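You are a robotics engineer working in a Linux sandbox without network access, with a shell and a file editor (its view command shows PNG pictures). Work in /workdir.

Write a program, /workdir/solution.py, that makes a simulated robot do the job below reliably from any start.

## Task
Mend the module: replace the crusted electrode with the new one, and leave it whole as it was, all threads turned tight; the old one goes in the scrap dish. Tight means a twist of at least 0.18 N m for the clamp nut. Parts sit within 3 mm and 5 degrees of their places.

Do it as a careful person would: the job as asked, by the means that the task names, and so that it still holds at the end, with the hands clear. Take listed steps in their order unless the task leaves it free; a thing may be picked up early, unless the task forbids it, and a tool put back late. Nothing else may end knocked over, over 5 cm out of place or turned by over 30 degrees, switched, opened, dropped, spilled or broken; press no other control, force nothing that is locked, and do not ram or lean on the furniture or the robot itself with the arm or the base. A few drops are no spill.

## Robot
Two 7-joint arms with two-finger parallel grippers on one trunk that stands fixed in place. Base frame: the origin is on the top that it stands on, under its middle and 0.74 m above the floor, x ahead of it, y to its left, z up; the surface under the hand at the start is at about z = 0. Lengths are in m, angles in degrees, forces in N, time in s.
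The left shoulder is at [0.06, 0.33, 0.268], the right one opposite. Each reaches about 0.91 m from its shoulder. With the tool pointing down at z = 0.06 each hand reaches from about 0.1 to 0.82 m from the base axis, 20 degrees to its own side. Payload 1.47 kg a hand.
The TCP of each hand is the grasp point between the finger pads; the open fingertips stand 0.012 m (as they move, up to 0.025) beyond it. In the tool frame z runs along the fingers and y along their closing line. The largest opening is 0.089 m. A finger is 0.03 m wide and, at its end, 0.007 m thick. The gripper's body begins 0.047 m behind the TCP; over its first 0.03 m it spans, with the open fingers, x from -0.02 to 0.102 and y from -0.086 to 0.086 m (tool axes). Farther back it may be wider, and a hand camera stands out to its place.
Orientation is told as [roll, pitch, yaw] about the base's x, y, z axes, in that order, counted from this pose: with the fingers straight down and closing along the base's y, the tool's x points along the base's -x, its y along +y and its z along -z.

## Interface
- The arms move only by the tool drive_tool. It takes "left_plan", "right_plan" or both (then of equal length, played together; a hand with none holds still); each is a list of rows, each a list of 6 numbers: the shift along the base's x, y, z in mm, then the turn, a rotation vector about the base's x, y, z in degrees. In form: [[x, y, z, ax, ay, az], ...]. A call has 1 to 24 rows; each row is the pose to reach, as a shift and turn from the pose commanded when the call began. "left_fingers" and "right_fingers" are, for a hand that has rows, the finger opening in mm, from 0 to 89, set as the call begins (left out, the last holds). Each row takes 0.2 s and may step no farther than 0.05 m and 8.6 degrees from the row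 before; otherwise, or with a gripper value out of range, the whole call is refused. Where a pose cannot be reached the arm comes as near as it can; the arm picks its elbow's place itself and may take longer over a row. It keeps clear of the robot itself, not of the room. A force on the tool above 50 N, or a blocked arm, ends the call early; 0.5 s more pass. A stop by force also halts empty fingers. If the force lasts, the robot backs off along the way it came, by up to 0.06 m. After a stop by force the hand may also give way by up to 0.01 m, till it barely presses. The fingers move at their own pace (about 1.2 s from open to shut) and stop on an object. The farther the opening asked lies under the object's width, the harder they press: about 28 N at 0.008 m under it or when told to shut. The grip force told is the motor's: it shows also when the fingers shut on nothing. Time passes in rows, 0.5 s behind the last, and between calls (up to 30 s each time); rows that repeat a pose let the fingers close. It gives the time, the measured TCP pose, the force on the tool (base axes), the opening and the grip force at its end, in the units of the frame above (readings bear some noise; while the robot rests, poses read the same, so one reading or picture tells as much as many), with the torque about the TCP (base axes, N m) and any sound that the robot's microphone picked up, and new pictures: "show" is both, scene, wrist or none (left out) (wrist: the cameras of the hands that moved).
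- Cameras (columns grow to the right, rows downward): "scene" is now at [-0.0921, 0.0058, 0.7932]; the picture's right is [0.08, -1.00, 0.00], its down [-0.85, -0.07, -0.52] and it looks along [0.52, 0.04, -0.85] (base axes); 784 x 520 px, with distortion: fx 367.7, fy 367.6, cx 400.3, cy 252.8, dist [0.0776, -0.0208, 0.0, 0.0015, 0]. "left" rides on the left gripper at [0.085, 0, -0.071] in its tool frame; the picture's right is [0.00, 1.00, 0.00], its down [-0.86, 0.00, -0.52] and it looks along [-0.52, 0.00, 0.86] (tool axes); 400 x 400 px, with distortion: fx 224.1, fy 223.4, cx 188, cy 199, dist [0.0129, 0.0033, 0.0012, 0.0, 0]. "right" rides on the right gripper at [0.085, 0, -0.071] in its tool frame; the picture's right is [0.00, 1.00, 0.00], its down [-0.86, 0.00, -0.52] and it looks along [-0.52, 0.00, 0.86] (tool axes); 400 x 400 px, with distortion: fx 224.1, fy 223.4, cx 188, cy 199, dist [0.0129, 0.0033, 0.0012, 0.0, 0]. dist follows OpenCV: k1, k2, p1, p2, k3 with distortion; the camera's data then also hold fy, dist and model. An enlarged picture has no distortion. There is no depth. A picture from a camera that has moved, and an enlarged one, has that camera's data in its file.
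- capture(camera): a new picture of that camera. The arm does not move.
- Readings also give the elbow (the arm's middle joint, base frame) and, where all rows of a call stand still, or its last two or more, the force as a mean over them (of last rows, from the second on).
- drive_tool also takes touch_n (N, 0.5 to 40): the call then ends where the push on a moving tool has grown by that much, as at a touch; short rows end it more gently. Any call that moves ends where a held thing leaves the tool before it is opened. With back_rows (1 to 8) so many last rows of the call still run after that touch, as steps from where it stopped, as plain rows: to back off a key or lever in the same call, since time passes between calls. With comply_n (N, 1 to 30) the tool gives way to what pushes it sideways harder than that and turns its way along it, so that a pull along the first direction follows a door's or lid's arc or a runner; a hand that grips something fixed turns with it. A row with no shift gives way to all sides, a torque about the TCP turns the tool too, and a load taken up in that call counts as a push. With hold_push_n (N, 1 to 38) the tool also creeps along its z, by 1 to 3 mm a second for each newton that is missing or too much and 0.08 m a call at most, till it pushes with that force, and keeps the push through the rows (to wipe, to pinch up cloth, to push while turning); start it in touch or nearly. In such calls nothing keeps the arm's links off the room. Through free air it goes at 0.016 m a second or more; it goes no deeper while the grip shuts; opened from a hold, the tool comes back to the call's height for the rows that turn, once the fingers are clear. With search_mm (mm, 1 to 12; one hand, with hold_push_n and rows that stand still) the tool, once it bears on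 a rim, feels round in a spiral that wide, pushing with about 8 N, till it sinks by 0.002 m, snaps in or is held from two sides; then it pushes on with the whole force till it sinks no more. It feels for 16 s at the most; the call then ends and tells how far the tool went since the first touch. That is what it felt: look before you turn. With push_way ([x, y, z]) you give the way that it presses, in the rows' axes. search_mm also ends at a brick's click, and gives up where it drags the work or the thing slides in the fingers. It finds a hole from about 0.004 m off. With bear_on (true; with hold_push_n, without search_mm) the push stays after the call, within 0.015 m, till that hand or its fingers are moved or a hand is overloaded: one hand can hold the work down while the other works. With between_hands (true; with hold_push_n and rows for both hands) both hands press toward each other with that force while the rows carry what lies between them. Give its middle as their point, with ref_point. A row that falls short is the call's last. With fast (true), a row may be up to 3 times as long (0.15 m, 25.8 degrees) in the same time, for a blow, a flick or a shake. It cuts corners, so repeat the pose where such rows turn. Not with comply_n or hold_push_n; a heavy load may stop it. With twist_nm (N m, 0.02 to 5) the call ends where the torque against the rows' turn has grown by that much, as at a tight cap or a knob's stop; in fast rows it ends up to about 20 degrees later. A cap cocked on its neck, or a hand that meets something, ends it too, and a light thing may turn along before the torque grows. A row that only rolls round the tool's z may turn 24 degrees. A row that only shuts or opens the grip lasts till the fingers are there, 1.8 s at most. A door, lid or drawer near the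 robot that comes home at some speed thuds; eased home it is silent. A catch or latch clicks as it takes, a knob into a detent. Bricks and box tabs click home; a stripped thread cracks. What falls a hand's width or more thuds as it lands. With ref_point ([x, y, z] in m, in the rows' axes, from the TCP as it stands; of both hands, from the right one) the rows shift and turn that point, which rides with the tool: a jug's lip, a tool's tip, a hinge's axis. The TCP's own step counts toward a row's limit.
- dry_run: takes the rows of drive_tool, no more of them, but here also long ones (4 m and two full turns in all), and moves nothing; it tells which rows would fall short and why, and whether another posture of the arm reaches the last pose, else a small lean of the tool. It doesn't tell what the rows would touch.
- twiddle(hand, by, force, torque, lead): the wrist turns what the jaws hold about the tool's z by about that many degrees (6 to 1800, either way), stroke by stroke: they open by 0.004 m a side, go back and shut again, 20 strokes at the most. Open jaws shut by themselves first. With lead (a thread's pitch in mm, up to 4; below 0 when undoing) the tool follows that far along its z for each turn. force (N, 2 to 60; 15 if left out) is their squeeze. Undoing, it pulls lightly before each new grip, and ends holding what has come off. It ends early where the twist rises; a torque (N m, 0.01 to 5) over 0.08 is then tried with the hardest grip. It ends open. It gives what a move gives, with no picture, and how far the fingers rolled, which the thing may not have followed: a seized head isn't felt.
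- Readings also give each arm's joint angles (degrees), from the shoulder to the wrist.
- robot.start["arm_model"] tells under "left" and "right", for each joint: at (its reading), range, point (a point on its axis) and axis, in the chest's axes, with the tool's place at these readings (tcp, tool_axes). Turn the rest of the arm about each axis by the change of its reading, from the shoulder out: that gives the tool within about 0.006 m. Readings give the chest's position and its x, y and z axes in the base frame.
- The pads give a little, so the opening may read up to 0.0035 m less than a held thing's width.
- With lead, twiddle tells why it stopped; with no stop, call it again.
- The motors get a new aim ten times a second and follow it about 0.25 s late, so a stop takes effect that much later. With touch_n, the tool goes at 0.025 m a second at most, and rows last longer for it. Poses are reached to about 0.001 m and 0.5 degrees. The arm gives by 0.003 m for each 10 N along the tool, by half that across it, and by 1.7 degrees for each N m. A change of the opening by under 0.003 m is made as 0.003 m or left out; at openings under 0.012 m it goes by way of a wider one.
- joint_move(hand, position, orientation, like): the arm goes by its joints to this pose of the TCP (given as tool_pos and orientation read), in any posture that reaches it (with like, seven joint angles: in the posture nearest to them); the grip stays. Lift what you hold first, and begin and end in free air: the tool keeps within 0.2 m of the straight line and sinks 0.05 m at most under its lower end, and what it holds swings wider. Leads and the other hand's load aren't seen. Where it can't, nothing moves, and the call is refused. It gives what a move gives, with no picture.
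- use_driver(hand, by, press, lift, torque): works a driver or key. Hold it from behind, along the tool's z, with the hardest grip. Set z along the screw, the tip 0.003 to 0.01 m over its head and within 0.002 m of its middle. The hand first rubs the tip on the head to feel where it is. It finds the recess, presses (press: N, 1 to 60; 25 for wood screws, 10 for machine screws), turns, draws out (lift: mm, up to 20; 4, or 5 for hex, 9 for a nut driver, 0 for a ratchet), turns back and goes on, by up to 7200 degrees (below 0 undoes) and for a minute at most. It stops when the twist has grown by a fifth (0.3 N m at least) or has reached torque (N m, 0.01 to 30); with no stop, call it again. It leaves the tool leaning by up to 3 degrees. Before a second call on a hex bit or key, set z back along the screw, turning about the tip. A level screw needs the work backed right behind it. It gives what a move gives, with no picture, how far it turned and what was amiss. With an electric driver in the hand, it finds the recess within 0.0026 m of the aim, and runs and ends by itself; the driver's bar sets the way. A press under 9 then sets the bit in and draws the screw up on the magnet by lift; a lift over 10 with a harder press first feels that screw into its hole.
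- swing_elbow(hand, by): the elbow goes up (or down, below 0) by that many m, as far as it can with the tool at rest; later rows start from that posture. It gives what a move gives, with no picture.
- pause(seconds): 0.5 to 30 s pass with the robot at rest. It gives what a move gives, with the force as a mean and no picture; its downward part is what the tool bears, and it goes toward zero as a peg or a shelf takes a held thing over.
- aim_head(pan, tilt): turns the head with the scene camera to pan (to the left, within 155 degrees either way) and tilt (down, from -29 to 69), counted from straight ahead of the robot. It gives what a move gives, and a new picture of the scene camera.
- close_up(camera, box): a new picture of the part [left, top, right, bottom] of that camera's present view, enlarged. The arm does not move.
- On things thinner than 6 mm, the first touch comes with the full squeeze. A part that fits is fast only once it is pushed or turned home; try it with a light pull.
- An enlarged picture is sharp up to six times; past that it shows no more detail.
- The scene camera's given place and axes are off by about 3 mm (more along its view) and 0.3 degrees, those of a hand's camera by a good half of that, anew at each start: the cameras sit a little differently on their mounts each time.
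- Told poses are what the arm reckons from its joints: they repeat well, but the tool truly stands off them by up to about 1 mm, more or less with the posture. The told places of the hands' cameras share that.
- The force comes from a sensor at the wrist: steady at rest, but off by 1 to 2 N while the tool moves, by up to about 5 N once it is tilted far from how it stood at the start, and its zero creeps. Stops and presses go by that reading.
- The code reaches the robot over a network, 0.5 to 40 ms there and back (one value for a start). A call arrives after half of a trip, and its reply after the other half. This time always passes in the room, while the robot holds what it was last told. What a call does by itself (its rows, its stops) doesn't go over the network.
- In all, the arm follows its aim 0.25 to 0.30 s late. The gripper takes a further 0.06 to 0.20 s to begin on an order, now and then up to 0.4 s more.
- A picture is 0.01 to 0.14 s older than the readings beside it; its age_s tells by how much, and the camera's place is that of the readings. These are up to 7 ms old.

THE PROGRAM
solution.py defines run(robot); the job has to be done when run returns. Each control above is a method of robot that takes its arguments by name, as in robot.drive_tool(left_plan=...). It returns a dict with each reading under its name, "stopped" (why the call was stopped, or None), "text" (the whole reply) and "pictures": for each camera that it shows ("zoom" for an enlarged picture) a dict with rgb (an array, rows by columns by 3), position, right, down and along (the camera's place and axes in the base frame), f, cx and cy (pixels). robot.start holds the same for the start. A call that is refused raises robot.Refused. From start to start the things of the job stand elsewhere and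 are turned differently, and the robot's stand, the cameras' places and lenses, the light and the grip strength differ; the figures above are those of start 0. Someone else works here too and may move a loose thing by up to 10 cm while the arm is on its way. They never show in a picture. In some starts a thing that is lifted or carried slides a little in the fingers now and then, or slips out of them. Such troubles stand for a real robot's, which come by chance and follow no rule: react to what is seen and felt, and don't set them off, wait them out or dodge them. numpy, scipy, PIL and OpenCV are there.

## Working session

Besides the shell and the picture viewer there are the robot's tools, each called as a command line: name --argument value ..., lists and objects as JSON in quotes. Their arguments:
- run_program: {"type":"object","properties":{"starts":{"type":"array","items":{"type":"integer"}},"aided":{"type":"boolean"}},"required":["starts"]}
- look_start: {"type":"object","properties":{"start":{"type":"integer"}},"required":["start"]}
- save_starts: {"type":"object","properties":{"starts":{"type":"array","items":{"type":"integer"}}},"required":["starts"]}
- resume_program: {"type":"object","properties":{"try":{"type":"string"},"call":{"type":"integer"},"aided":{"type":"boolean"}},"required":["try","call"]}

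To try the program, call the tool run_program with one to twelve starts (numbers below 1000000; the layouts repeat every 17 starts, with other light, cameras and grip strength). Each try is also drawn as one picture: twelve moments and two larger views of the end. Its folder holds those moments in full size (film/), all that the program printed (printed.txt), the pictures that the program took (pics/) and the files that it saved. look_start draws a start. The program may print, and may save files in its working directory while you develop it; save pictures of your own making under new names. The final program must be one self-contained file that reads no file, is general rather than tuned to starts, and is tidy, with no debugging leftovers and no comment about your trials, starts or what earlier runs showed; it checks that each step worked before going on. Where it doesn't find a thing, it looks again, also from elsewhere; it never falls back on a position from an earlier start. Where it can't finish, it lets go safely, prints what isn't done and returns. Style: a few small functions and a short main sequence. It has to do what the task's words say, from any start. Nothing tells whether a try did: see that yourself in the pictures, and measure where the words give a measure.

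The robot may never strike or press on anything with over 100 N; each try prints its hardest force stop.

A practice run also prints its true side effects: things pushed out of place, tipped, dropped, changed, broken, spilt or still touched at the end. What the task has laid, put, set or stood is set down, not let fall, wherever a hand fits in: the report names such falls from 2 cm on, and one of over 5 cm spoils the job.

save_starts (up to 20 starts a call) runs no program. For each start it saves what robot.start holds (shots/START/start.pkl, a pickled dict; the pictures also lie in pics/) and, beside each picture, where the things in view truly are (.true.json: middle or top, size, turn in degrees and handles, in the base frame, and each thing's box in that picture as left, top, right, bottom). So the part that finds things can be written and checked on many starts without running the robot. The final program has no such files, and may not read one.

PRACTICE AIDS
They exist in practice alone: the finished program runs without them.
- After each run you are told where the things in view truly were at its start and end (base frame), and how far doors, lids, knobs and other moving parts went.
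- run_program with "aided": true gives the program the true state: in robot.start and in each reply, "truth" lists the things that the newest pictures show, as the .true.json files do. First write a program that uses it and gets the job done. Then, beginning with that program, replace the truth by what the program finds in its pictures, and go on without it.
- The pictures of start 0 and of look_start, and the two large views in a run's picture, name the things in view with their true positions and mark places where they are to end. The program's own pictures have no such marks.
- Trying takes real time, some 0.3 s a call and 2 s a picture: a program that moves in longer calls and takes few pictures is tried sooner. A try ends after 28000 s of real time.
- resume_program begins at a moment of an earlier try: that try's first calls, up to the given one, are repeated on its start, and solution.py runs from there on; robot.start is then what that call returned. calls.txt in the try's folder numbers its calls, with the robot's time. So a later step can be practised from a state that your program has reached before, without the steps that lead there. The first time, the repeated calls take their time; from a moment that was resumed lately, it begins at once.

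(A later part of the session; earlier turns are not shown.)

```bash
cd /workdir && cat src/c_arm.py src/d_plan.py
```

```text
# ---------------------------------------------------------------- arms

# Balls around the hand in its own frame: fingers, linkages, camera, body.
HAND = np.array([[0, 0.022, 0.006, 0.018], [0, -0.022, 0.006, 0.018], [0, 0.035, -0.024, 0.024],
                 [0, -0.035, -0.024, 0.024], [0, 0.055, -0.072, 0.032], [0, -0.055, -0.072, 0.032],
                 [0.078, 0.03, -0.076, 0.03], [0.078, -0.03, -0.076, 0.03], [0.04, 0, -0.08, 0.034],
                 [0.06, 0, -0.115, 0.035], [0, 0, -0.1, 0.053], [0, 0, -0.15, 0.053]])
FINGERTIP = 0.025  # beyond the TCP


class Arm:
    """One arm: its readings, its kinematics and its plain moves."""

    def __init__(self, robot, side, readings):
        self.robot, self.side, self.readings = robot, side, readings
        model = readings["arm_model"][side]
        chest = frame(readings["chest position"], np.array(readings["chest axes"]).T)
        self.zero, self.limits = np.array(model["at"]), np.array(model["range"])
        self.points, self.axes = apply(chest, model["point"]), np.array(model["axis"]) @ chest[:3, :3].T
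        self.tool = chest @ frame(model["tcp"], Rotation.from_matrix(np.array(model["tool_axes"]).T).as_matrix())
        self.shoulder = at(*self.chain(np.zeros(7))[0][1])
        outward = np.sign(self.shoulder[1, 3])
        self.home = at(0.36, 0.3 * outward, 0.45, -90 * outward) @ DOWN
        self.correction = np.eye(4)  # of the hand camera's told place
        self.load, self.hold = None, None  # the part in the fingers, and its pose in the tool's frame
        self.at_home = np.r_[self.body(self.solve(self.home)), [[*self.shoulder[:2, 3], z, 0.08] for z in (0.2, 0.27)]]

    def read(self, name):
        return np.array(self.readings[f"{self.side}_{name}"])

    @property
    def pose(self):
        turn = Rotation.from_euler("xyz", self.read("orientation"), degrees=True).as_matrix()
        return frame(self.read("tool_pos"), turn) @ DOWN

    @property
    def joints(self):
        return self.read("joint angles")

    def chain(self, joints):
        """The joints' places and axes and the tool's pose at some joint angles."""
        turns = Rotation.from_rotvec(self.axes * np.radians(joints - self.zero)[:, None]).as_matrix()
        link, points, axes = np.eye(4), [], []
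        for point, axis, turn in zip(self.points, self.axes, turns):
            points.append(apply(link, point))
            axes.append(link[:3, :3] @ axis)
            link = link @ frame(point - turn @ point, turn)
        return np.array(points), np.array(axes), link @ self.tool

    def solve(self, goal, start=None):
        """Joint angles for a tool pose, or None: with the elbow up, or as rows lead there from a posture."""
        x, y = (goal - self.shoulder)[:2, 3]
        bearing, sense = np.degrees(np.arctan2(y, x)), np.sign(self.axes[0, 2])
        bend, roll = np.clip(215 - 220 * np.hypot(x, y), 50, 165), wrap(yaw_of(goal) - bearing - 180)
        joints = np.array([sense * bearing, 115 - bend, 0, bend, 0, 65, -sense * roll]) if start is None else start
        for _ in range(25):
            points, axes, tool = self.chain(joints)
            error = difference(tool, goal) * np.repeat([1, np.radians(0.3)], 3)
            if np.linalg.norm(error) < 1e-4:
                return joints if self.slack(joints) > 2 else None
            jacobian = np.r_[np.cross(axes, tool[:3, 3] - points).T, 0.3 * axes.T]
            jacobian[:, 2] *= start is not None
            step = np.degrees(jacobian.T @ np.linalg.solve(jacobian @ jacobian.T + 1e-5 * np.eye(6), error))
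            joints = joints + step / max(1, np.abs(step).max() / 20)
        return None

    def slack(self, joints):
        """Degrees left to the nearest joint stop or to the outstretched elbow."""
        return min((joints - self.limits[:, 0]).min(), (self.limits[:, 1] - joints).min(), joints[3] - 32)

    def within_reach(self, goal):
        """The goal, drawn toward the middle of the arm's reach as far as is needed."""
        distance = apart(goal, self.shoulder)
        way = (goal - self.shoulder)[:2, 3] / distance * np.sign(0.42 - distance)
        for shift in np.arange(0, 0.3, 0.015):
            for yaw in (0, 12, -12):
                pose = at(*way * shift) @ goal @ at(yaw=yaw)
                if self.solve(pose) is not None:
                    return pose
        raise Setback(f"the {self.side} arm cannot get there")

    def body(self, joints):
        """Balls around the arm from the upper arm on, the hand and what it holds."""
        points, axes, tool = self.chain(joints)
        forearm = axes[4] * ((points[3] - points[5]) @ axes[4])
        links = [[*(points[1] + points[2]) / 2, 0.062], [*points[2], 0.065], [*points[3], 0.075]]
        links += [[*points[5] + share * forearm, 0.055] for share in (0.8, 0.6, 0.4, 0.2, 0)]
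        links += [[*tool[:3, 3] - back * tool[:3, 2], 0.05] for back in (0.2, 0.25)]
        load = moved(tool @ self.hold, self.load.shape) if self.load else np.zeros((0, 4))
        return np.r_[links, moved(tool, HAND), load]

    def call(self, control, **arguments):
        """Use a control; gives why it stopped early, if it did."""
        try:
            reply = getattr(self.robot, control)(**arguments)
        except self.robot.Refused as refusal:
            raise Setback(f"{control} was refused: {refusal}") from None
        self.readings.update(reply)
        if self.load and self.read("finger_gap") < self.load.width - 0.006:
            part, self.load = self.load, None
            part.pose = at(*(self.pose @ self.hold)[:2, 3], yaw=yaw_of(self.pose @ self.hold))
            raise Setback(f"the {part.name} slipped out of the fingers")
        return reply["stopped"]

    def drive(self, rows, **options):
        """Rows of shifts (m) and rotation vectors (degrees) from the pose last commanded."""
        plan = (np.reshape(rows, (-1, 6)) * np.repeat([1000, 1], 3)).tolist()
        return self.call("drive_tool", **{f"{self.side}_plan": plan}, **options)

    def shift(self, change, step=0.02, turn=8, **options):
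        count = int(min(24, max(np.linalg.norm(change[:3]) / step, np.linalg.norm(change[3:]) / turn) + 1))
        return self.drive(np.outer(np.arange(1, count + 1) / count, change), **options)

    def move(self, goal, step=0.02, **options):
        return self.shift(difference(self.pose, goal), step, **options)

    def lift(self, height, step=0.02, **options):
        return self.shift([0, 0, height, 0, 0, 0], step, **options)

    def spin(self, angle, rise=0.0, **options):
        return self.shift([0, 0, rise, 0, 0, angle], turn=23, **options)

    def settle(self, goal):
        """Trim the last fraction of a millimetre, in free air."""
        for _ in range(4):
            error = difference(self.pose, goal)
            log("   settle", change(goal, self.pose))  # DEV
            if np.linalg.norm(error[:2]) < 0.0003 and abs(error[2]) < 0.0007 and np.linalg.norm(error[3:]) < 0.2:
                break
            self.shift(error, 0.004)

    def fingers(self, opening):
        self.drive(np.zeros(6), **{f"{self.side}_fingers": 1000 * opening})

    def swing(self, joints):
        """Go to a posture by the joints."""
        goal = self.chain(joints)[2]
        angles = Rotation.from_matrix((goal @ DOWN)[:3, :3]).as_euler("xyz", degrees=True)
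        stopped = self.call("joint_move", hand=self.side, position=goal[:3, 3].tolist(),
                            orientation=angles.tolist(), like=joints.tolist())
        if stopped or np.linalg.norm(difference(self.pose, goal)[:3]) > 0.01:
            raise Setback(f"the {self.side} arm fell short: {stopped}")

    def look(self):
        reply = self.robot.capture(camera=self.side)
        self.readings["truth"] = reply.get("truth")  # DEV
        return View(reply["pictures"][self.side], self.correction, self.pose)


# ---------------------------------------------------------------- the bench, and planning on it

TRUNK = np.array([[-0.01, 0, z, 0.055 if z < 0.1 else 0.04] for z in np.arange(0.03, 0.6, 0.04)])
CLEAR_Z = 0.175  # a hand or its load is clear of all loose parts above this height
ROOMY = 0.03  # a clearance past which more does not matter


class Bench:
    """The robot's arms and all that is known of the things before them."""

    def __init__(self, robot):
        self.robot, self.readings = robot, dict(robot.start)
        self.arms = [Arm(robot, side, self.readings) for side in ("left", "right")]
        self.module, self.cover, self.bar, self.dish = make_module(), make_cover(), make_bar(), make_dish()
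        self.nuts = [make_nut(-0.088), make_nut(0.088)]
        self.old = make_electrode("crusted electrode", RED, -0.028)
        self.new = make_electrode("new electrode", RED, -0.028, seated=False)
        self.others = [make_electrode("electrode", cue, x) for cue, x in ((YELLOW, -0.056), (GREEN, 0), (BLUE, 0.028))]
        self.parts = [self.module, self.cover, self.bar, self.dish, *self.nuts, self.old, self.new]
        bases = [[*arm.shoulder[:2, 3], z, 0.062] for arm in self.arms for z in (0.03, 0.08, 0.13)]
        self.stands = np.r_[TRUNK, bases]
        self.map, self.worker = None, None

    def other(self, arm):
        return self.arms[1 - self.arms.index(arm)]

    def pose_of(self, part):
        return self.module.pose @ part.seat if part.seated else part.pose

    def marks_of(self, part):
        """What a camera sees of a part; of the module, also of what shows of the parts in it."""
        if part is not self.module:
            return part.marks
        shown = [self.cover, *self.nuts] if self.bar.seated else self.others
        return part.marks + [(apply(inner.seat, inner.marks[0][0]), inner.marks[0][1]) for inner in shown if inner.seated]

    def things(self, ignore=()):
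        """Balls that fill the things on the bench. What is in the module is ignored with it."""
        ignore = [*ignore, *(arm.load for arm in self.arms)]
        return np.concatenate([moved(self.pose_of(part), part.shape) for part in self.parts
                               if (self.module if part.seated else part).pose is not None
                               and part not in ignore and not (part.seated and self.module in ignore)] + [np.zeros((0, 4))])

    def obstacles(self, arm, ignore=()):
        return np.r_[self.things(ignore), self.stands, self.other(arm).at_home]

    def clearance(self, arm, joints, obstacles):
        body = arm.body(joints)
        to_things = (cdist(body[:, :3], obstacles[:, :3]) - obstacles[:, 3]).min(1)
        gaps = np.minimum(to_things, self.map.to_wall(body) if self.map else 1) - body[:, 3]
        return min(gaps.min(), (body[:10, 2] - body[:10, 3]).min(), ROOMY)

    def ease(self, arm, joints, obstacles):
        """How good a posture is: its clearance, less if the joints are near their ends."""
        return -1.0 if joints is None else min(self.clearance(arm, joints, obstacles), 0.002 * arm.slack(joints))


def hover(arm, pose):
    """A pose over the given one at which the hand and its load are clear of the loose parts."""
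    hang = max(FINGERTIP, arm.hold[2, 3] if arm.load else 0)
    return arm.within_reach(at(z=max(0.03, CLEAR_Z + hang - pose[2, 3])) @ pose)


def travel(bench, arm, goal):
    """Go through free air to a pose, by the lowest way that keeps clear of everything."""
    other = bench.other(arm)
    if apart(other.pose, other.home) > 0.01 and goal is not arm.home:
        travel(bench, other, other.home)
    obstacles, start, end = bench.obstacles(arm), arm.joints, arm.solve(goal)

    def risk(route):
        samples = [joints for a, b in zip([start] + route, route)
                   for joints in np.linspace(a, b, int(np.abs(b - a).max() / 6) + 4)[1:]]
        gaps = np.array([bench.clearance(arm, joints, obstacles) for joints in samples])
        return ((1 - gaps / ROOMY) ** 3).mean() + 5 * max(0, 1 - gaps.min() / 0.015) ** 2

    def by_way_of(height):
        ups = [at(z=height - pose[2, 3]) @ pose for pose in (arm.pose, goal) if pose[2, 3] < height - 0.01]
        return [arm.solve(arm.within_reach(pose)) for pose in ups] + [end]

    routes = [(risk([end]), [end])]
    for height in (0.26, 0.32, 0.38, 0.44, 0.5):
        if routes[-1][0] > 0.05 * len(routes):
            route = by_way_of(height)
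            routes.append((risk(route) + 0.03 * len(routes), route))
    log("travel", arm.side, [round(r, 2) for r, _ in routes])  # DEV
    for joints in min(routes, key=lambda option: option[0])[1]:
        arm.swing(joints)


def grips(part, leaning=False):
    """Tool poses, in a part's frame, at which the fingers can take it."""
    if leaning:
        return [at(z=part.grip_z - 0.017 * min(1, abs(pitch) / 30), yaw=yaw + skew, pitch=pitch) @ at(z=0.008 * bool(pitch)) @ DOWN
                for yaw in (0, 90, 180, 270) for skew in (0, 15, -15) for pitch in (0, 20, -20, 35, -35, 50)]
    return [at(z=part.grip_z, yaw=yaw) @ DOWN for yaw in range(0, 360, 30 if part.round else 180)]


def best_pose(bench, arm, poses, ignore):
    """Of some tool poses, the easiest for an arm (the least turn decides among equals), and its ease."""
    obstacles = bench.obstacles(arm, ignore)
    eases = [bench.ease(arm, arm.solve(pose), obstacles) for pose in poses]
    turns = [abs(wrap(yaw_of(pose) - yaw_of(arm.pose))) for pose in poses]
    best = np.argmax(np.array(eases) - 1e-5 * np.array(turns))
    return poses[best], eases[best]


def ease_over(bench, arm, part, pose, ignore):
    """How well an arm can hold a part from straight above at a pose."""
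    return best_pose(bench, arm, [pose @ grip for grip in grips(part)], [part, *ignore])[1]


def stroke_range(bench, arm, part):
    """Tool yaws (low, middle, high) through which the hand can turn over a part; it sets out from the middle."""
    place, obstacles = bench.pose_of(part)[:3, 3] + [0, 0, part.grip_z], bench.obstacles(arm, [bench.module])

    def farthest(middle, step, least):
        joints, reached = None, middle
        for yaw in middle + step * np.arange(14):
            joints = arm.solve(at(*place, yaw) @ DOWN, joints)
            if bench.ease(arm, joints, obstacles) < least:
                break
            reached = yaw
        return reached

    x, y = place[:2] - arm.shoulder[:2, 3]
    for least in (0.018, 0.01, 0.003):
        ranges = [(farthest(middle, -10, least), middle, farthest(middle, 10, least))
                  for middle in np.degrees(np.arctan2(y, x)) + 180 + np.array([0, 50, -50, 100, -100])]
        widest = max(ranges, key=lambda yaws: round(yaws[2] - yaws[0]))
        if widest[2] - widest[0] > 100:
            break
    return widest


def merit(bench, arm):
    """How well an arm is placed for the work on the module, and for the way to the loose parts."""
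    work = [ease_over(bench, arm, part, bench.pose_of(part), [bench.module]) for part in (bench.cover, *bench.nuts)]
    strokes = [np.ptp(stroke_range(bench, arm, nut)) for nut in bench.nuts]
    errands = [ease_over(bench, arm, bench.new, part.pose, [part]) for part in (bench.new, bench.dish)]
    return min(*work, 0.02) + 5e-5 * min(strokes) + 0.004 * sum(ease > 0.008 for ease in errands)


def free_place(bench, arm, taker):
    """A bare place to set down what an arm holds, from which the taker can have it again."""
    part, obstacles = arm.load, bench.obstacles(arm)
    points = level_grid(arm.shoulder[:2, 3], 0.66, 0.02).reshape(-1, 3)
    points = points[(bench.map.read(bench.map.bare, points) > 0.02) & (points[:, 0] > 0.05)]
    places = np.array([at(*point, yaw) for yaw in range(0, 360, 20) for point in points])
    length, width = np.ptp(part.shape[:, :2], axis=0) + 0.012
    spine = places[:, None, :3, 3] + np.linspace(-0.5, 0.5, 7)[:, None] * (length - width) * places[:, None, :3, 0]
    bare = bench.map.read(bench.map.bare, spine).min(1) - width / 2
    spare = bench.map.read(bench.map.distance_to(bench.things()), spine).min(1) - width / 2
    turn = np.abs(wrap(np.degrees(np.arctan2(places[:, 1, 0], places[:, 0, 0])) - yaw_of(arm.pose @ arm.hold)))
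    things, way = bench.things(), np.linspace(places[:, :3, 3], bench.module.pose[:3, 3], 12)
    behind = bench.map.read(bench.map.distance_to(things[things[:, 2] > CLEAR_Z]), way).min(0) < 0.04
    order = np.argsort(np.linalg.norm(way[0] - way[-1], axis=1) + 4e-4 * turn + 0.3 * behind)
    for care in (1, 0.7, 0.4):
        fits = (bare > care * 0.03) & (spare > care * (0.05 + 0.5 * part.height))
        for place in places[order[fits[order]]]:
            if (all(0.22 + 0.13 * care < apart(place, each.shoulder) < 0.65 for each in (arm, taker))
                    and bench.ease(arm, arm.solve(place @ np.linalg.inv(arm.hold)), obstacles) > care * 0.02
                    and ease_over(bench, taker, part, place, []) > care * 0.02):
                return place
    raise Setback(f"there is no room to set the {part.name} down")
```

```bash
cd /workdir && cat src/e_job.py; cat dev/devlog.py dev/build.py
```

```text
# ---------------------------------------------------------------- finding things

SURE, LIKELY = 0.8, 0.45  # shares of an outline that must be found


def aim_head(bench, pan):
    return View(bench.robot.aim_head(pan=pan, tilt=62)["pictures"]["scene"])


def sightings(bench, view, part, centre, radius):
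    """Where a part may stand in a view, best first, leaving out the places of the other things."""
    taken = bench.things([part])
    return [(share, pose) for share, pose in find(view, bench.marks_of(part), centre, radius)
            if share > LIKELY and not (cdist([pose[:2, 3]], taken[:, :2]) < 0.011).any()]


def hunt(bench, part, views=()):
    """Search the whole bench for a part: in the views given, then with the head and the hands turned."""
    def more_views():
        yield views
        for pan in (0, 45, -45, 100, -100):
            for arm in bench.arms:
                travel(bench, arm, arm.within_reach(at(z=-0.04) @ arm.home @ at(yaw=pan)))
            yield [aim_head(bench, pan), *(arm.look() for arm in bench.arms)]

    for batch in more_views():
        hits = [hit for view in batch for hit in sightings(bench, view, part, BenchMap.CENTRE, 0.68)]
        log("hunt", part.name, ["%.2f %.3f %.3f" % (s, *p[:2, 3]) for s, p in sorted(hits, key=lambda h: -h[0])[:6]])  # DEV
        if hits and max(share for share, _ in hits) > (0.7 if part is bench.new else LIKELY):
            return relocate(part, max(hits, key=lambda hit: hit[0])[1])
    raise Setback(f"the {part.name} is nowhere to be seen")


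def relocate(part, pose):
    """Note a part's new pose; all parts look alike from both ends, so it keeps its direction."""
    reversed_ = part.pose is not None and abs(wrap(yaw_of(pose) - yaw_of(part.pose))) > 90
    part.pose = pose @ at(yaw=180 * reversed_)


def survey(bench):
    """Raise the hands out of the way, find everything and choose the arm for the work."""
    for arm in bench.arms:
        arm.lift(0.43 - arm.pose[2, 3], 0.04)
    for arm in bench.arms:
        arm.swing(arm.solve(arm.home))
    views = [aim_head(bench, 0), *(arm.look() for arm in bench.arms)]
    hunt(bench, bench.module, views)
    stand = find_leaflet(views[0], bench.module.pose[:3, 3])
    bench.parts += [] if stand is None else [make_leaflet(stand)]
    hunt(bench, bench.dish, views)
    hunt(bench, bench.new, views)
    known = np.concatenate([bench.things(), bench.stands[bench.stands[:, 2] < 0.3], *(arm.at_home for arm in bench.arms)])
    bench.map = BenchMap(views[0], known, [bench.module.pose, bench.dish.pose, at(0.13, 0.13), at(0.13, -0.13)])
    bench.worker = max(bench.arms, key=lambda arm: merit(bench, arm))
    log("worker", bench.worker.side)  # DEV


def locate(bench, arm, part):
    """Find a part again with the hand's camera; someone may have moved it."""
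    view, part = arm.look(), bench.module if part.seated else part
    pose, found, _ = fit([view], bench.marks_of(part), part.pose)
    hits = [(found.mean(), pose)]
    if found.mean() < SURE:
        hits += sightings(bench, view, part, part.pose[:3, 3], 0.13)
    share, pose = max(hits, key=lambda hit: hit[0])
    log("locate", part.name, found.round(2), round(share, 2), change(part.pose, pose), against_truth(part, pose))  # DEV
    if share > LIKELY:
        relocate(part, pose)
    else:
        hunt(bench, part)
    return view


def look_over(bench, arm, part, choose):
    """Hover over the tool pose that `choose` gives, and follow the part until that pose stays put."""
    for _ in range(5):
        goal = choose()
        travel(bench, arm, hover(arm, goal))
        here = arm.pose
        view = locate(bench, arm, part)
        error = difference(goal, choose())
        if apart(here, arm.pose) < 0.002 and np.linalg.norm(error[:3]) < 0.02 and np.linalg.norm(error[3:]) < 20:
            return view
    raise Setback(f"the {part.name} is not where it is looked for")


def look_at_module(bench, arm):
    """Find the module with the hand crosswise over it, so that what it holds hides little."""
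    spots = [at(z=0.19, yaw=yaw) @ DOWN @ at(-0.075) for yaw in (90, 270)]
    return look_over(bench, arm, bench.module, lambda: best_pose(
        bench, arm, [hover(arm, bench.module.pose @ spot) for spot in spots], [bench.module])[0])


def calibrate(bench):
    """Learn how the worker's camera really sits, from views of the module with the wrist turned."""
    arm, module, views = bench.worker, bench.module, []
    look_at_module(bench, arm)
    low, _, high = stroke_range(bench, arm, bench.cover)
    for z, yaw in zip((0.205, 0.26, 0.205, 0.26), np.linspace(low, high, 4)):
        travel(bench, arm, arm.within_reach(at(*module.pose[:2, 3], z, yaw) @ DOWN))
        views.append(arm.look())
    pose, found, correction = fit(views, bench.marks_of(module), module.pose, mount=MOUNT)
    log("calibrate", found.round(2), change(np.eye(4), correction), against_truth(module, pose))  # DEV
    if found.mean() < 0.6:
        raise Setback("the views of the module do not agree")
    module.pose, arm.correction = pose, arm.correction @ correction


def find_direction(bench):
    """The open module's ends differ only by the colours of the electrodes."""
    view, module = look_at_module(bench, bench.worker), bench.module
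    fits = [fit([view], bench.marks_of(module), module.pose @ at(yaw=yaw)) for yaw in (0, 180)]
    log("direction", [found.round(2) for _, found, _ in fits])  # DEV
    if fits[1][1].mean() > fits[0][1].mean():
        for electrode in (bench.old, bench.new, *bench.others):
            electrode.seat = at(-2 * electrode.seat[0, 3]) @ electrode.seat


# ---------------------------------------------------------------- taking and placing

def lower_to(arm, goal):
    """Go to a pose among things, slowly enough to stop at a touch."""
    if arm.move(goal, 0.005, touch_n=6):
        raise Setback(f"the {arm.side} hand touched something on its way down")


def close_on(arm, part, squeeze=0.012):
    """Shut the fingers on a part and make sure that it is between them."""
    arm.fingers(part.width - squeeze)
    part.round or log("gap", part.name, arm.read("finger_gap"), arm.read("grasp_force"), arm.read("contact_force"))  # DEV
    if not part.width - 0.004 < arm.read("finger_gap") < part.width + 0.002:
        raise Setback(f"the fingers missed the {part.name}")


def seen_hold(arm, view):
    """How the held part lies in the fingers in a view, if it is still upright, and the share of it found."""
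    pose, found, _ = fit([view], arm.load.marks, view.tool @ arm.hold)
    log("hold", arm.load.name, found.round(2), change(arm.hold, np.linalg.inv(view.tool) @ pose), held(arm))  # DEV
    return np.linalg.inv(view.tool) @ pose, found.mean()


def pick_up(arm, part, pose):
    """With the fingers shut on a part that stands at a pose: note how it lies in them, and draw it up."""
    part.pose, part.seated = pose, False
    x, _, z = (np.linalg.inv(arm.pose) @ pose)[:3, 3]
    yaw = yaw_of(arm.pose) + (0 if part.round else 90 * round((yaw_of(pose) - yaw_of(arm.pose)) / 90))
    arm.load, arm.hold = part, np.linalg.inv(arm.pose) @ at(*apply(arm.pose, [x, 0, z]), yaw)
    hold, share = seen_hold(arm, arm.look())
    if share > LIKELY:
        arm.hold = hold
    rise(arm)


def take(bench, arm, part, leaning=False):
    def best_grip():
        poses = [bench.pose_of(part) @ grip for grip in grips(part, leaning)]
        return best_pose(bench, arm, poses, [bench.module if part.seated else part])[0]

    arm.fingers(part.width + 0.03)
    look_over(bench, arm, part, best_grip)
    grip, back = np.linalg.inv(bench.pose_of(part)) @ best_grip(), at(z=part.grip_z - part.height - 0.04)
    lower_to(arm, bench.pose_of(part) @ grip @ back)
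    locate(bench, arm, part)
    if apart(arm.pose, bench.pose_of(part) @ grip @ back) > 0.015:
        raise Setback(f"the {part.name} has moved")
    arm.move(bench.pose_of(part) @ grip @ back)
    lower_to(arm, bench.pose_of(part) @ grip)
    arm.settle(bench.pose_of(part) @ grip)
    log("at grip", change(bench.pose_of(part) @ grip, arm.pose))  # DEV
    close_on(arm, part)
    pick_up(arm, part, bench.pose_of(part))


def let_go(arm):
    part, arm.load = arm.load, None
    part.pose = at(*(arm.pose @ arm.hold)[:2, 3], part.pose[2, 3], yaw_of(arm.pose @ arm.hold))
    arm.fingers(part.width + 0.012)


def rise(arm):
    if arm.pose[2, 3] < CLEAR_Z + FINGERTIP or arm.load:
        arm.lift(0.03, 0.01)
        arm.move(hover(arm, at(z=-0.03) @ arm.pose))


def set_down(bench, arm, place):
    """Lower what the hand holds until it stands at a place, and let go."""
    goal = place @ np.linalg.inv(arm.hold)
    travel(bench, arm, hover(arm, goal))
    arm.move(at(z=0.07) @ goal, 0.005, touch_n=6) or arm.move(at(z=0.012) @ goal, 0.005, touch_n=4)
    touched = arm.move(at(z=-0.008) @ goal, 0.002, touch_n=3)
    log("set_down", arm.load.name, bool(touched), change(goal, arm.pose))  # DEV
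    if not touched or arm.pose[2, 3] > goal[2, 3] + 0.01:
        bench.map.rule_out(place)
        raise Setback(f"the {arm.load.name} finds no rest there")
    arm.load.pose = place
    let_go(arm)
    rise(arm)


def park(bench, arm, taker):
    set_down(bench, arm, free_place(bench, arm, taker))


def fetch(bench, arm, part):
    """Take a part afresh, from straight above; if it stands too awkwardly for that, move it first."""
    for holder in bench.arms:
        if holder.load:
            park(bench, holder, arm)
    if not part.seated and ease_over(bench, arm, part, part.pose, []) < 0.008:
        poses = [part.pose @ grip for grip in grips(part, leaning=True)]
        helper = max(bench.arms, key=lambda each: best_pose(bench, each, poses, [part])[1] + 0.003 * (each is arm))
        take(bench, helper, part, leaning=True)
        park(bench, helper, arm)
    take(bench, arm, part)


def work_in(arm, goal):
    """Lower a held part into its seat, feeling for it if it catches; True once it is down."""
    def down():
        log("work_in", arm.load.name, change(goal, arm.pose), arm.read("contact_force"))  # DEV
        return arm.pose[2, 3] < goal[2, 3] + 0.0012

    arm.move(at(z=-0.003) @ goal, 0.002, touch_n=3)
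    if not down():
        arm.drive(np.zeros((3, 6)), hold_push_n=5, search_mm=3)
    if not down():
        sway = np.sin(np.arange(1, 25) * np.pi / 6)
        arm.drive(np.outer(sway, [0, 0, 0, 0, 0, 1.2]), hold_push_n=6)
    return down()


def insert(bench, arm, part, entry):
    """Put the held part into the module; it begins to go in at `entry` over where it comes to rest."""
    hold, share = seen_hold(arm, look_at_module(bench, arm))
    if share > LIKELY and np.linalg.norm((hold - arm.hold)[:3, 3]) > 0.0012:
        raise Setback(f"the {part.name} has slid in the fingers")
    turns = range(0, 360, 30) if part.round else (0, 180) if part is bench.new else (0,)
    goal, _ = best_pose(bench, arm, [bench.module.pose @ part.seat @ at(yaw=yaw) @ np.linalg.inv(arm.hold)
                                     for yaw in turns], [bench.module])
    travel(bench, arm, hover(arm, goal))
    lower_to(arm, at(z=max(entry + 0.004, 0.03)) @ goal)
    arm.settle(at(z=entry + 0.003) @ goal)
    if not work_in(arm, goal):
        raise Setback(f"the {part.name} does not go in")
    let_go(arm)
    part.seated = True
    rise(arm)


# ---------------------------------------------------------------- the nuts

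OPEN, SOFT, HARD = 0.008, 0.006, 0.018  # finger openings over and under a nut's width


def straddle(bench, arm, nut, sense):
    """Bring the open fingers round a nut, the wrist's axis on its stud, ready to turn it.

    `sense` is 1 for undoing and -1 for doing up. Gives the yaw at which a stroke begins, and its angle.
    """
    arm.fingers(nut.width + 0.03)
    look_at_module(bench, arm)
    yaws = stroke_range(bench, arm, nut)[::sense]
    if np.ptp(yaws) < 50:
        raise Setback("there is no room to turn the nut")
    pose = bench.pose_of(nut)
    above = at(*pose[:2, 3], pose[2, 3] + 0.05, yaws[1]) @ DOWN
    travel(bench, arm, hover(arm, above))
    lower_to(arm, above)
    views = [arm.look()]
    arm.spin(yaws[0] - yaws[1])
    seen, found, _ = fit(views + [arm.look()], nut.marks, pose, ON_BENCH + [0, 0, 0.003, 0, 0, 0])
    log("straddle", np.round(yaws), found.round(2), change(pose, seen))  # DEV
    if found[0] < LIKELY:
        raise Setback("the nut is not on its stud")
    bench.module.pose = at(*(seen - pose)[:2, 3]) @ bench.module.pose
    nut.seat[2, 3] = np.clip(seen[2, 3], NUT_DOWN, NUT_FREE)
    arm.fingers(nut.width + OPEN)
    lower_to(arm, stroke_start(bench, nut, yaws[0]))
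    arm.settle(stroke_start(bench, nut, yaws[0]))
    return yaws[0], yaws[2] - yaws[0]


def stroke_start(bench, nut, yaw):
    return at(*bench.pose_of(nut)[:3, 3], yaw) @ grips(nut)[0]


def turn_nut(bench, arm, nut, stroke, squeeze, **options):
    """Grip a nut and turn it through a stroke, following its thread; gives the angle if it stopped early."""
    close_on(arm, nut, squeeze)
    height = np.clip(nut.seat[2, 3] + PITCH * stroke / 360, NUT_DOWN, NUT_FREE)
    stopped = arm.spin(stroke, 0 if "hold_push_n" in options else height - nut.seat[2, 3], **options)
    nut.seat[2, 3] = height
    log("stroke", change(stroke_start(bench, nut, yaw_of(arm.pose)), arm.pose), "%.1f" % (1000 * (height - NUT_DOWN)), arm.read("contact_force"), twist(arm), stopped and stopped[:40])  # DEV
    return stopped


def wind_back(bench, arm, nut, yaw, stroke):
    """Let go of a nut and return to the beginning of the stroke; gives the angle that it took."""
    turned = stroke / 2 + wrap(yaw_of(arm.pose) - yaw - stroke / 2)
    arm.fingers(nut.width + OPEN)
    arm.spin(-turned)
    if np.linalg.norm(difference(arm.pose, stroke_start(bench, nut, yaw))[:3]) > 0.0009:
        arm.settle(stroke_start(bench, nut, yaw))
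    return turned


def unscrew(bench, arm, nut):
    """Turn a nut off its stud, stroke by stroke, and lift it."""
    yaw, stroke = straddle(bench, arm, nut, 1)
    for count in range(int(3600 / stroke)):
        at_top = nut.seat[2, 3] >= NUT_FREE
        turn_nut(bench, arm, nut, stroke, HARD if at_top or not count else SOFT)
        if at_top:
            start = arm.pose
            if not arm.lift(0.004, 0.001, touch_n=2.5):
                return pick_up(arm, nut, arm.pose @ np.linalg.inv(grips(nut)[0]))
            log("tug", count, arm.read("contact_force"))  # DEV
            arm.move(start)
        wind_back(bench, arm, nut, yaw, stroke)
    raise Setback("the nut does not come off")


def twist(arm):
    return arm.read("wrist_torque")[2]


def run_down(bench, arm, nut):
    """Turn a nut that sits on the start of its thread down to the bar."""
    yaw, stroke = straddle(bench, arm, nut, -1)
    turned, expected = 0, 360 * (nut.seat[2, 3] - NUT_DOWN) / PITCH
    while turned < expected + 1100:
        stopped = turn_nut(bench, arm, nut, stroke, SOFT, twist_nm=0.1, **({"hold_push_n": 3} if turned < 300 else {}))
        turned -= wind_back(bench, arm, nut, yaw, stroke)
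        if stopped and turned > expected - 700:
            log("down", turned, expected)  # DEV
            nut.seat[2, 3] = NUT_DOWN
            return
        if stopped:
            break
    raise Setback("the nut does not run down its thread")


def tighten(arm, nut):
    """Turn a nut that is down, a little at a time, until it is tight."""
    rest = twist(arm)
    close_on(arm, nut, HARD)
    for _ in range(25):
        arm.spin(-2)
        if twist(arm) - rest > TIGHT:
            log("tight", _, twist(arm), rest, arm.read("contact_force"))  # DEV
            arm.fingers(nut.width + OPEN)
            return rise(arm)
    raise Setback("the nut does not get tight")


# ---------------------------------------------------------------- the job

def take_off(bench, part):
    arm = bench.worker
    if part.seated:
        (unscrew if part.round else take)(bench, arm, part)
    if arm.load:
        park(bench, arm, arm)


def scrap(bench, part):
    def spots(arm):
        return [bench.dish.pose @ at(x, y, 0.004, yaw) @ np.linalg.inv(arm.hold if arm.load else np.linalg.inv(grips(part)[0]))
                for x, y in ((0, 0), (0.012, 0), (-0.012, 0)) for yaw in range(0, 360, 45)]

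    if part.seated:
        fetch(bench, bench.worker, part)
    arm = max(bench.arms, key=lambda each: best_pose(bench, each, spots(each), [bench.dish])[1] + 0.025 * bool(each.load))
    if not arm.load:
        fetch(bench, arm, part)
    look_over(bench, arm, bench.dish, lambda: best_pose(bench, arm, spots(arm), [bench.dish])[0] @ at(-0.04))
    set_down(bench, arm, best_pose(bench, arm, spots(arm), [bench.dish])[0] @ arm.hold)


def put_on(bench, part, entry):
    fetch(bench, bench.worker, part)
    insert(bench, bench.worker, part, entry)


def do_up(bench, nut):
    run_down(bench, bench.worker, nut)
    tighten(bench.worker, nut)


def withdraw(bench):
    for arm in bench.arms:
        travel(bench, arm, arm.home)


def back_off(bench):
    """After a setback, get the hands clear of what they were at."""
    for arm in bench.arms:
        if not arm.load:
            arm.fingers(min(0.089, arm.read("finger_gap") + 0.01))
        rise(arm)


def attempt(bench, step, *arguments):
    """Do a step; after a setback, get clear and try it again."""
    for tries_left in range(3, -1, -1):
        try:
            return step(bench, *arguments)
        except Setback as setback:
            log("SETBACK", setback)  # DEV
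            back_off(bench)
            if not tries_left:
                raise


def run(robot):
    bench = Bench(robot)
    watch(bench)  # DEV
    steps = [("find the parts", survey), ("measure the module", calibrate),
             ("take the cover off", take_off, bench.cover),
             *(("take a nut off", take_off, nut) for nut in bench.nuts),
             ("take the bar off", take_off, bench.bar), ("find the crusted electrode", find_direction),
             ("scrap the crusted electrode", scrap, bench.old), ("fit the new electrode", put_on, bench.new, 0.022),
             ("put the bar on", put_on, bench.bar, 0.023),
             *(step for nut in bench.nuts for step in (("put a nut on", put_on, nut, 0.005), ("tighten it", do_up, nut))),
             ("put the cover on", put_on, bench.cover, 0.008), ("draw the hands back", withdraw)]
    for done, (name, *step) in enumerate(steps):
        log("==", name)  # DEV
        try:
            attempt(bench, *step)
        except Setback as setback:
            print(f"Stopped because {setback}. Not done:", ", ".join(step[0] for step in steps[done:]))
            return
_B=[]
def watch(b):
    _B.append(b); np.set_printoptions(suppress=True,linewidth=200); 
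    try: np.set_printoptions(legacy='1.25')
    except Exception: pass
    cap=b.robot.capture
def log(*a):
    t=_B[0].readings.get('time',0) if _B else 0
    with open('log.txt','a') as f: print('%6.1f'%t,*a,file=f)
    if a[0] in ('SETBACK',): print('%6.1f'%t,*a)
def change(a,b):
    d=difference(a,b); return '(%.1f %.1f %.1f | %.1f %.1f %.1f)'%tuple(d*np.repeat([1000,1],3))
def held(arm):
    p=min(grips(arm.load,True)+grips(arm.load),key=lambda g: np.linalg.norm(difference(np.linalg.inv(g),arm.hold)*np.repeat([1000,1],3)))
    return change(np.linalg.inv(p),arm.hold)
_N={'module':'electrode module','cover':'electrode cover','nut':'clamp nut','bar':'clamp bar','dish':'scrap dish'}
def against_truth(part,pose):
    T=_B[0].readings.get('truth') or []
    T=[t for t in (T['things'] if isinstance(T,dict) else T) if t['name']==_N.get(part.name,part.name) and 'centre' in t]
    if not T: return ''
    t=min(T,key=lambda t:np.linalg.norm(np.array(t['centre'][:2])-pose[:2,3]))
    return 'truth err %.1f %.1f yaw %.1f z %.3f tilt %s'%(*(1000*(pose[:2,3]-t['centre'][:2])),wrap(yaw_of(pose)-t['yaw'],180),t['centre'][2],t['tilt'])
import sys,re
src='\n\n'.join(open(f'/workdir/src/{n}.py').read().strip('\n')+'\n' for n in ('a_base','b_vision','c_arm','d_plan','e_job'))
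if 'final' in sys.argv: src=''.join(l for l in src.splitlines(True) if not l.rstrip().endswith('# DEV'))
else: src+='\n'+open('/workdir/dev/devlog.py').read()
open('/workdir/solution.py','w').write(src); compile(src,'s','exec'); print(len(src.splitlines()),'lines')
```

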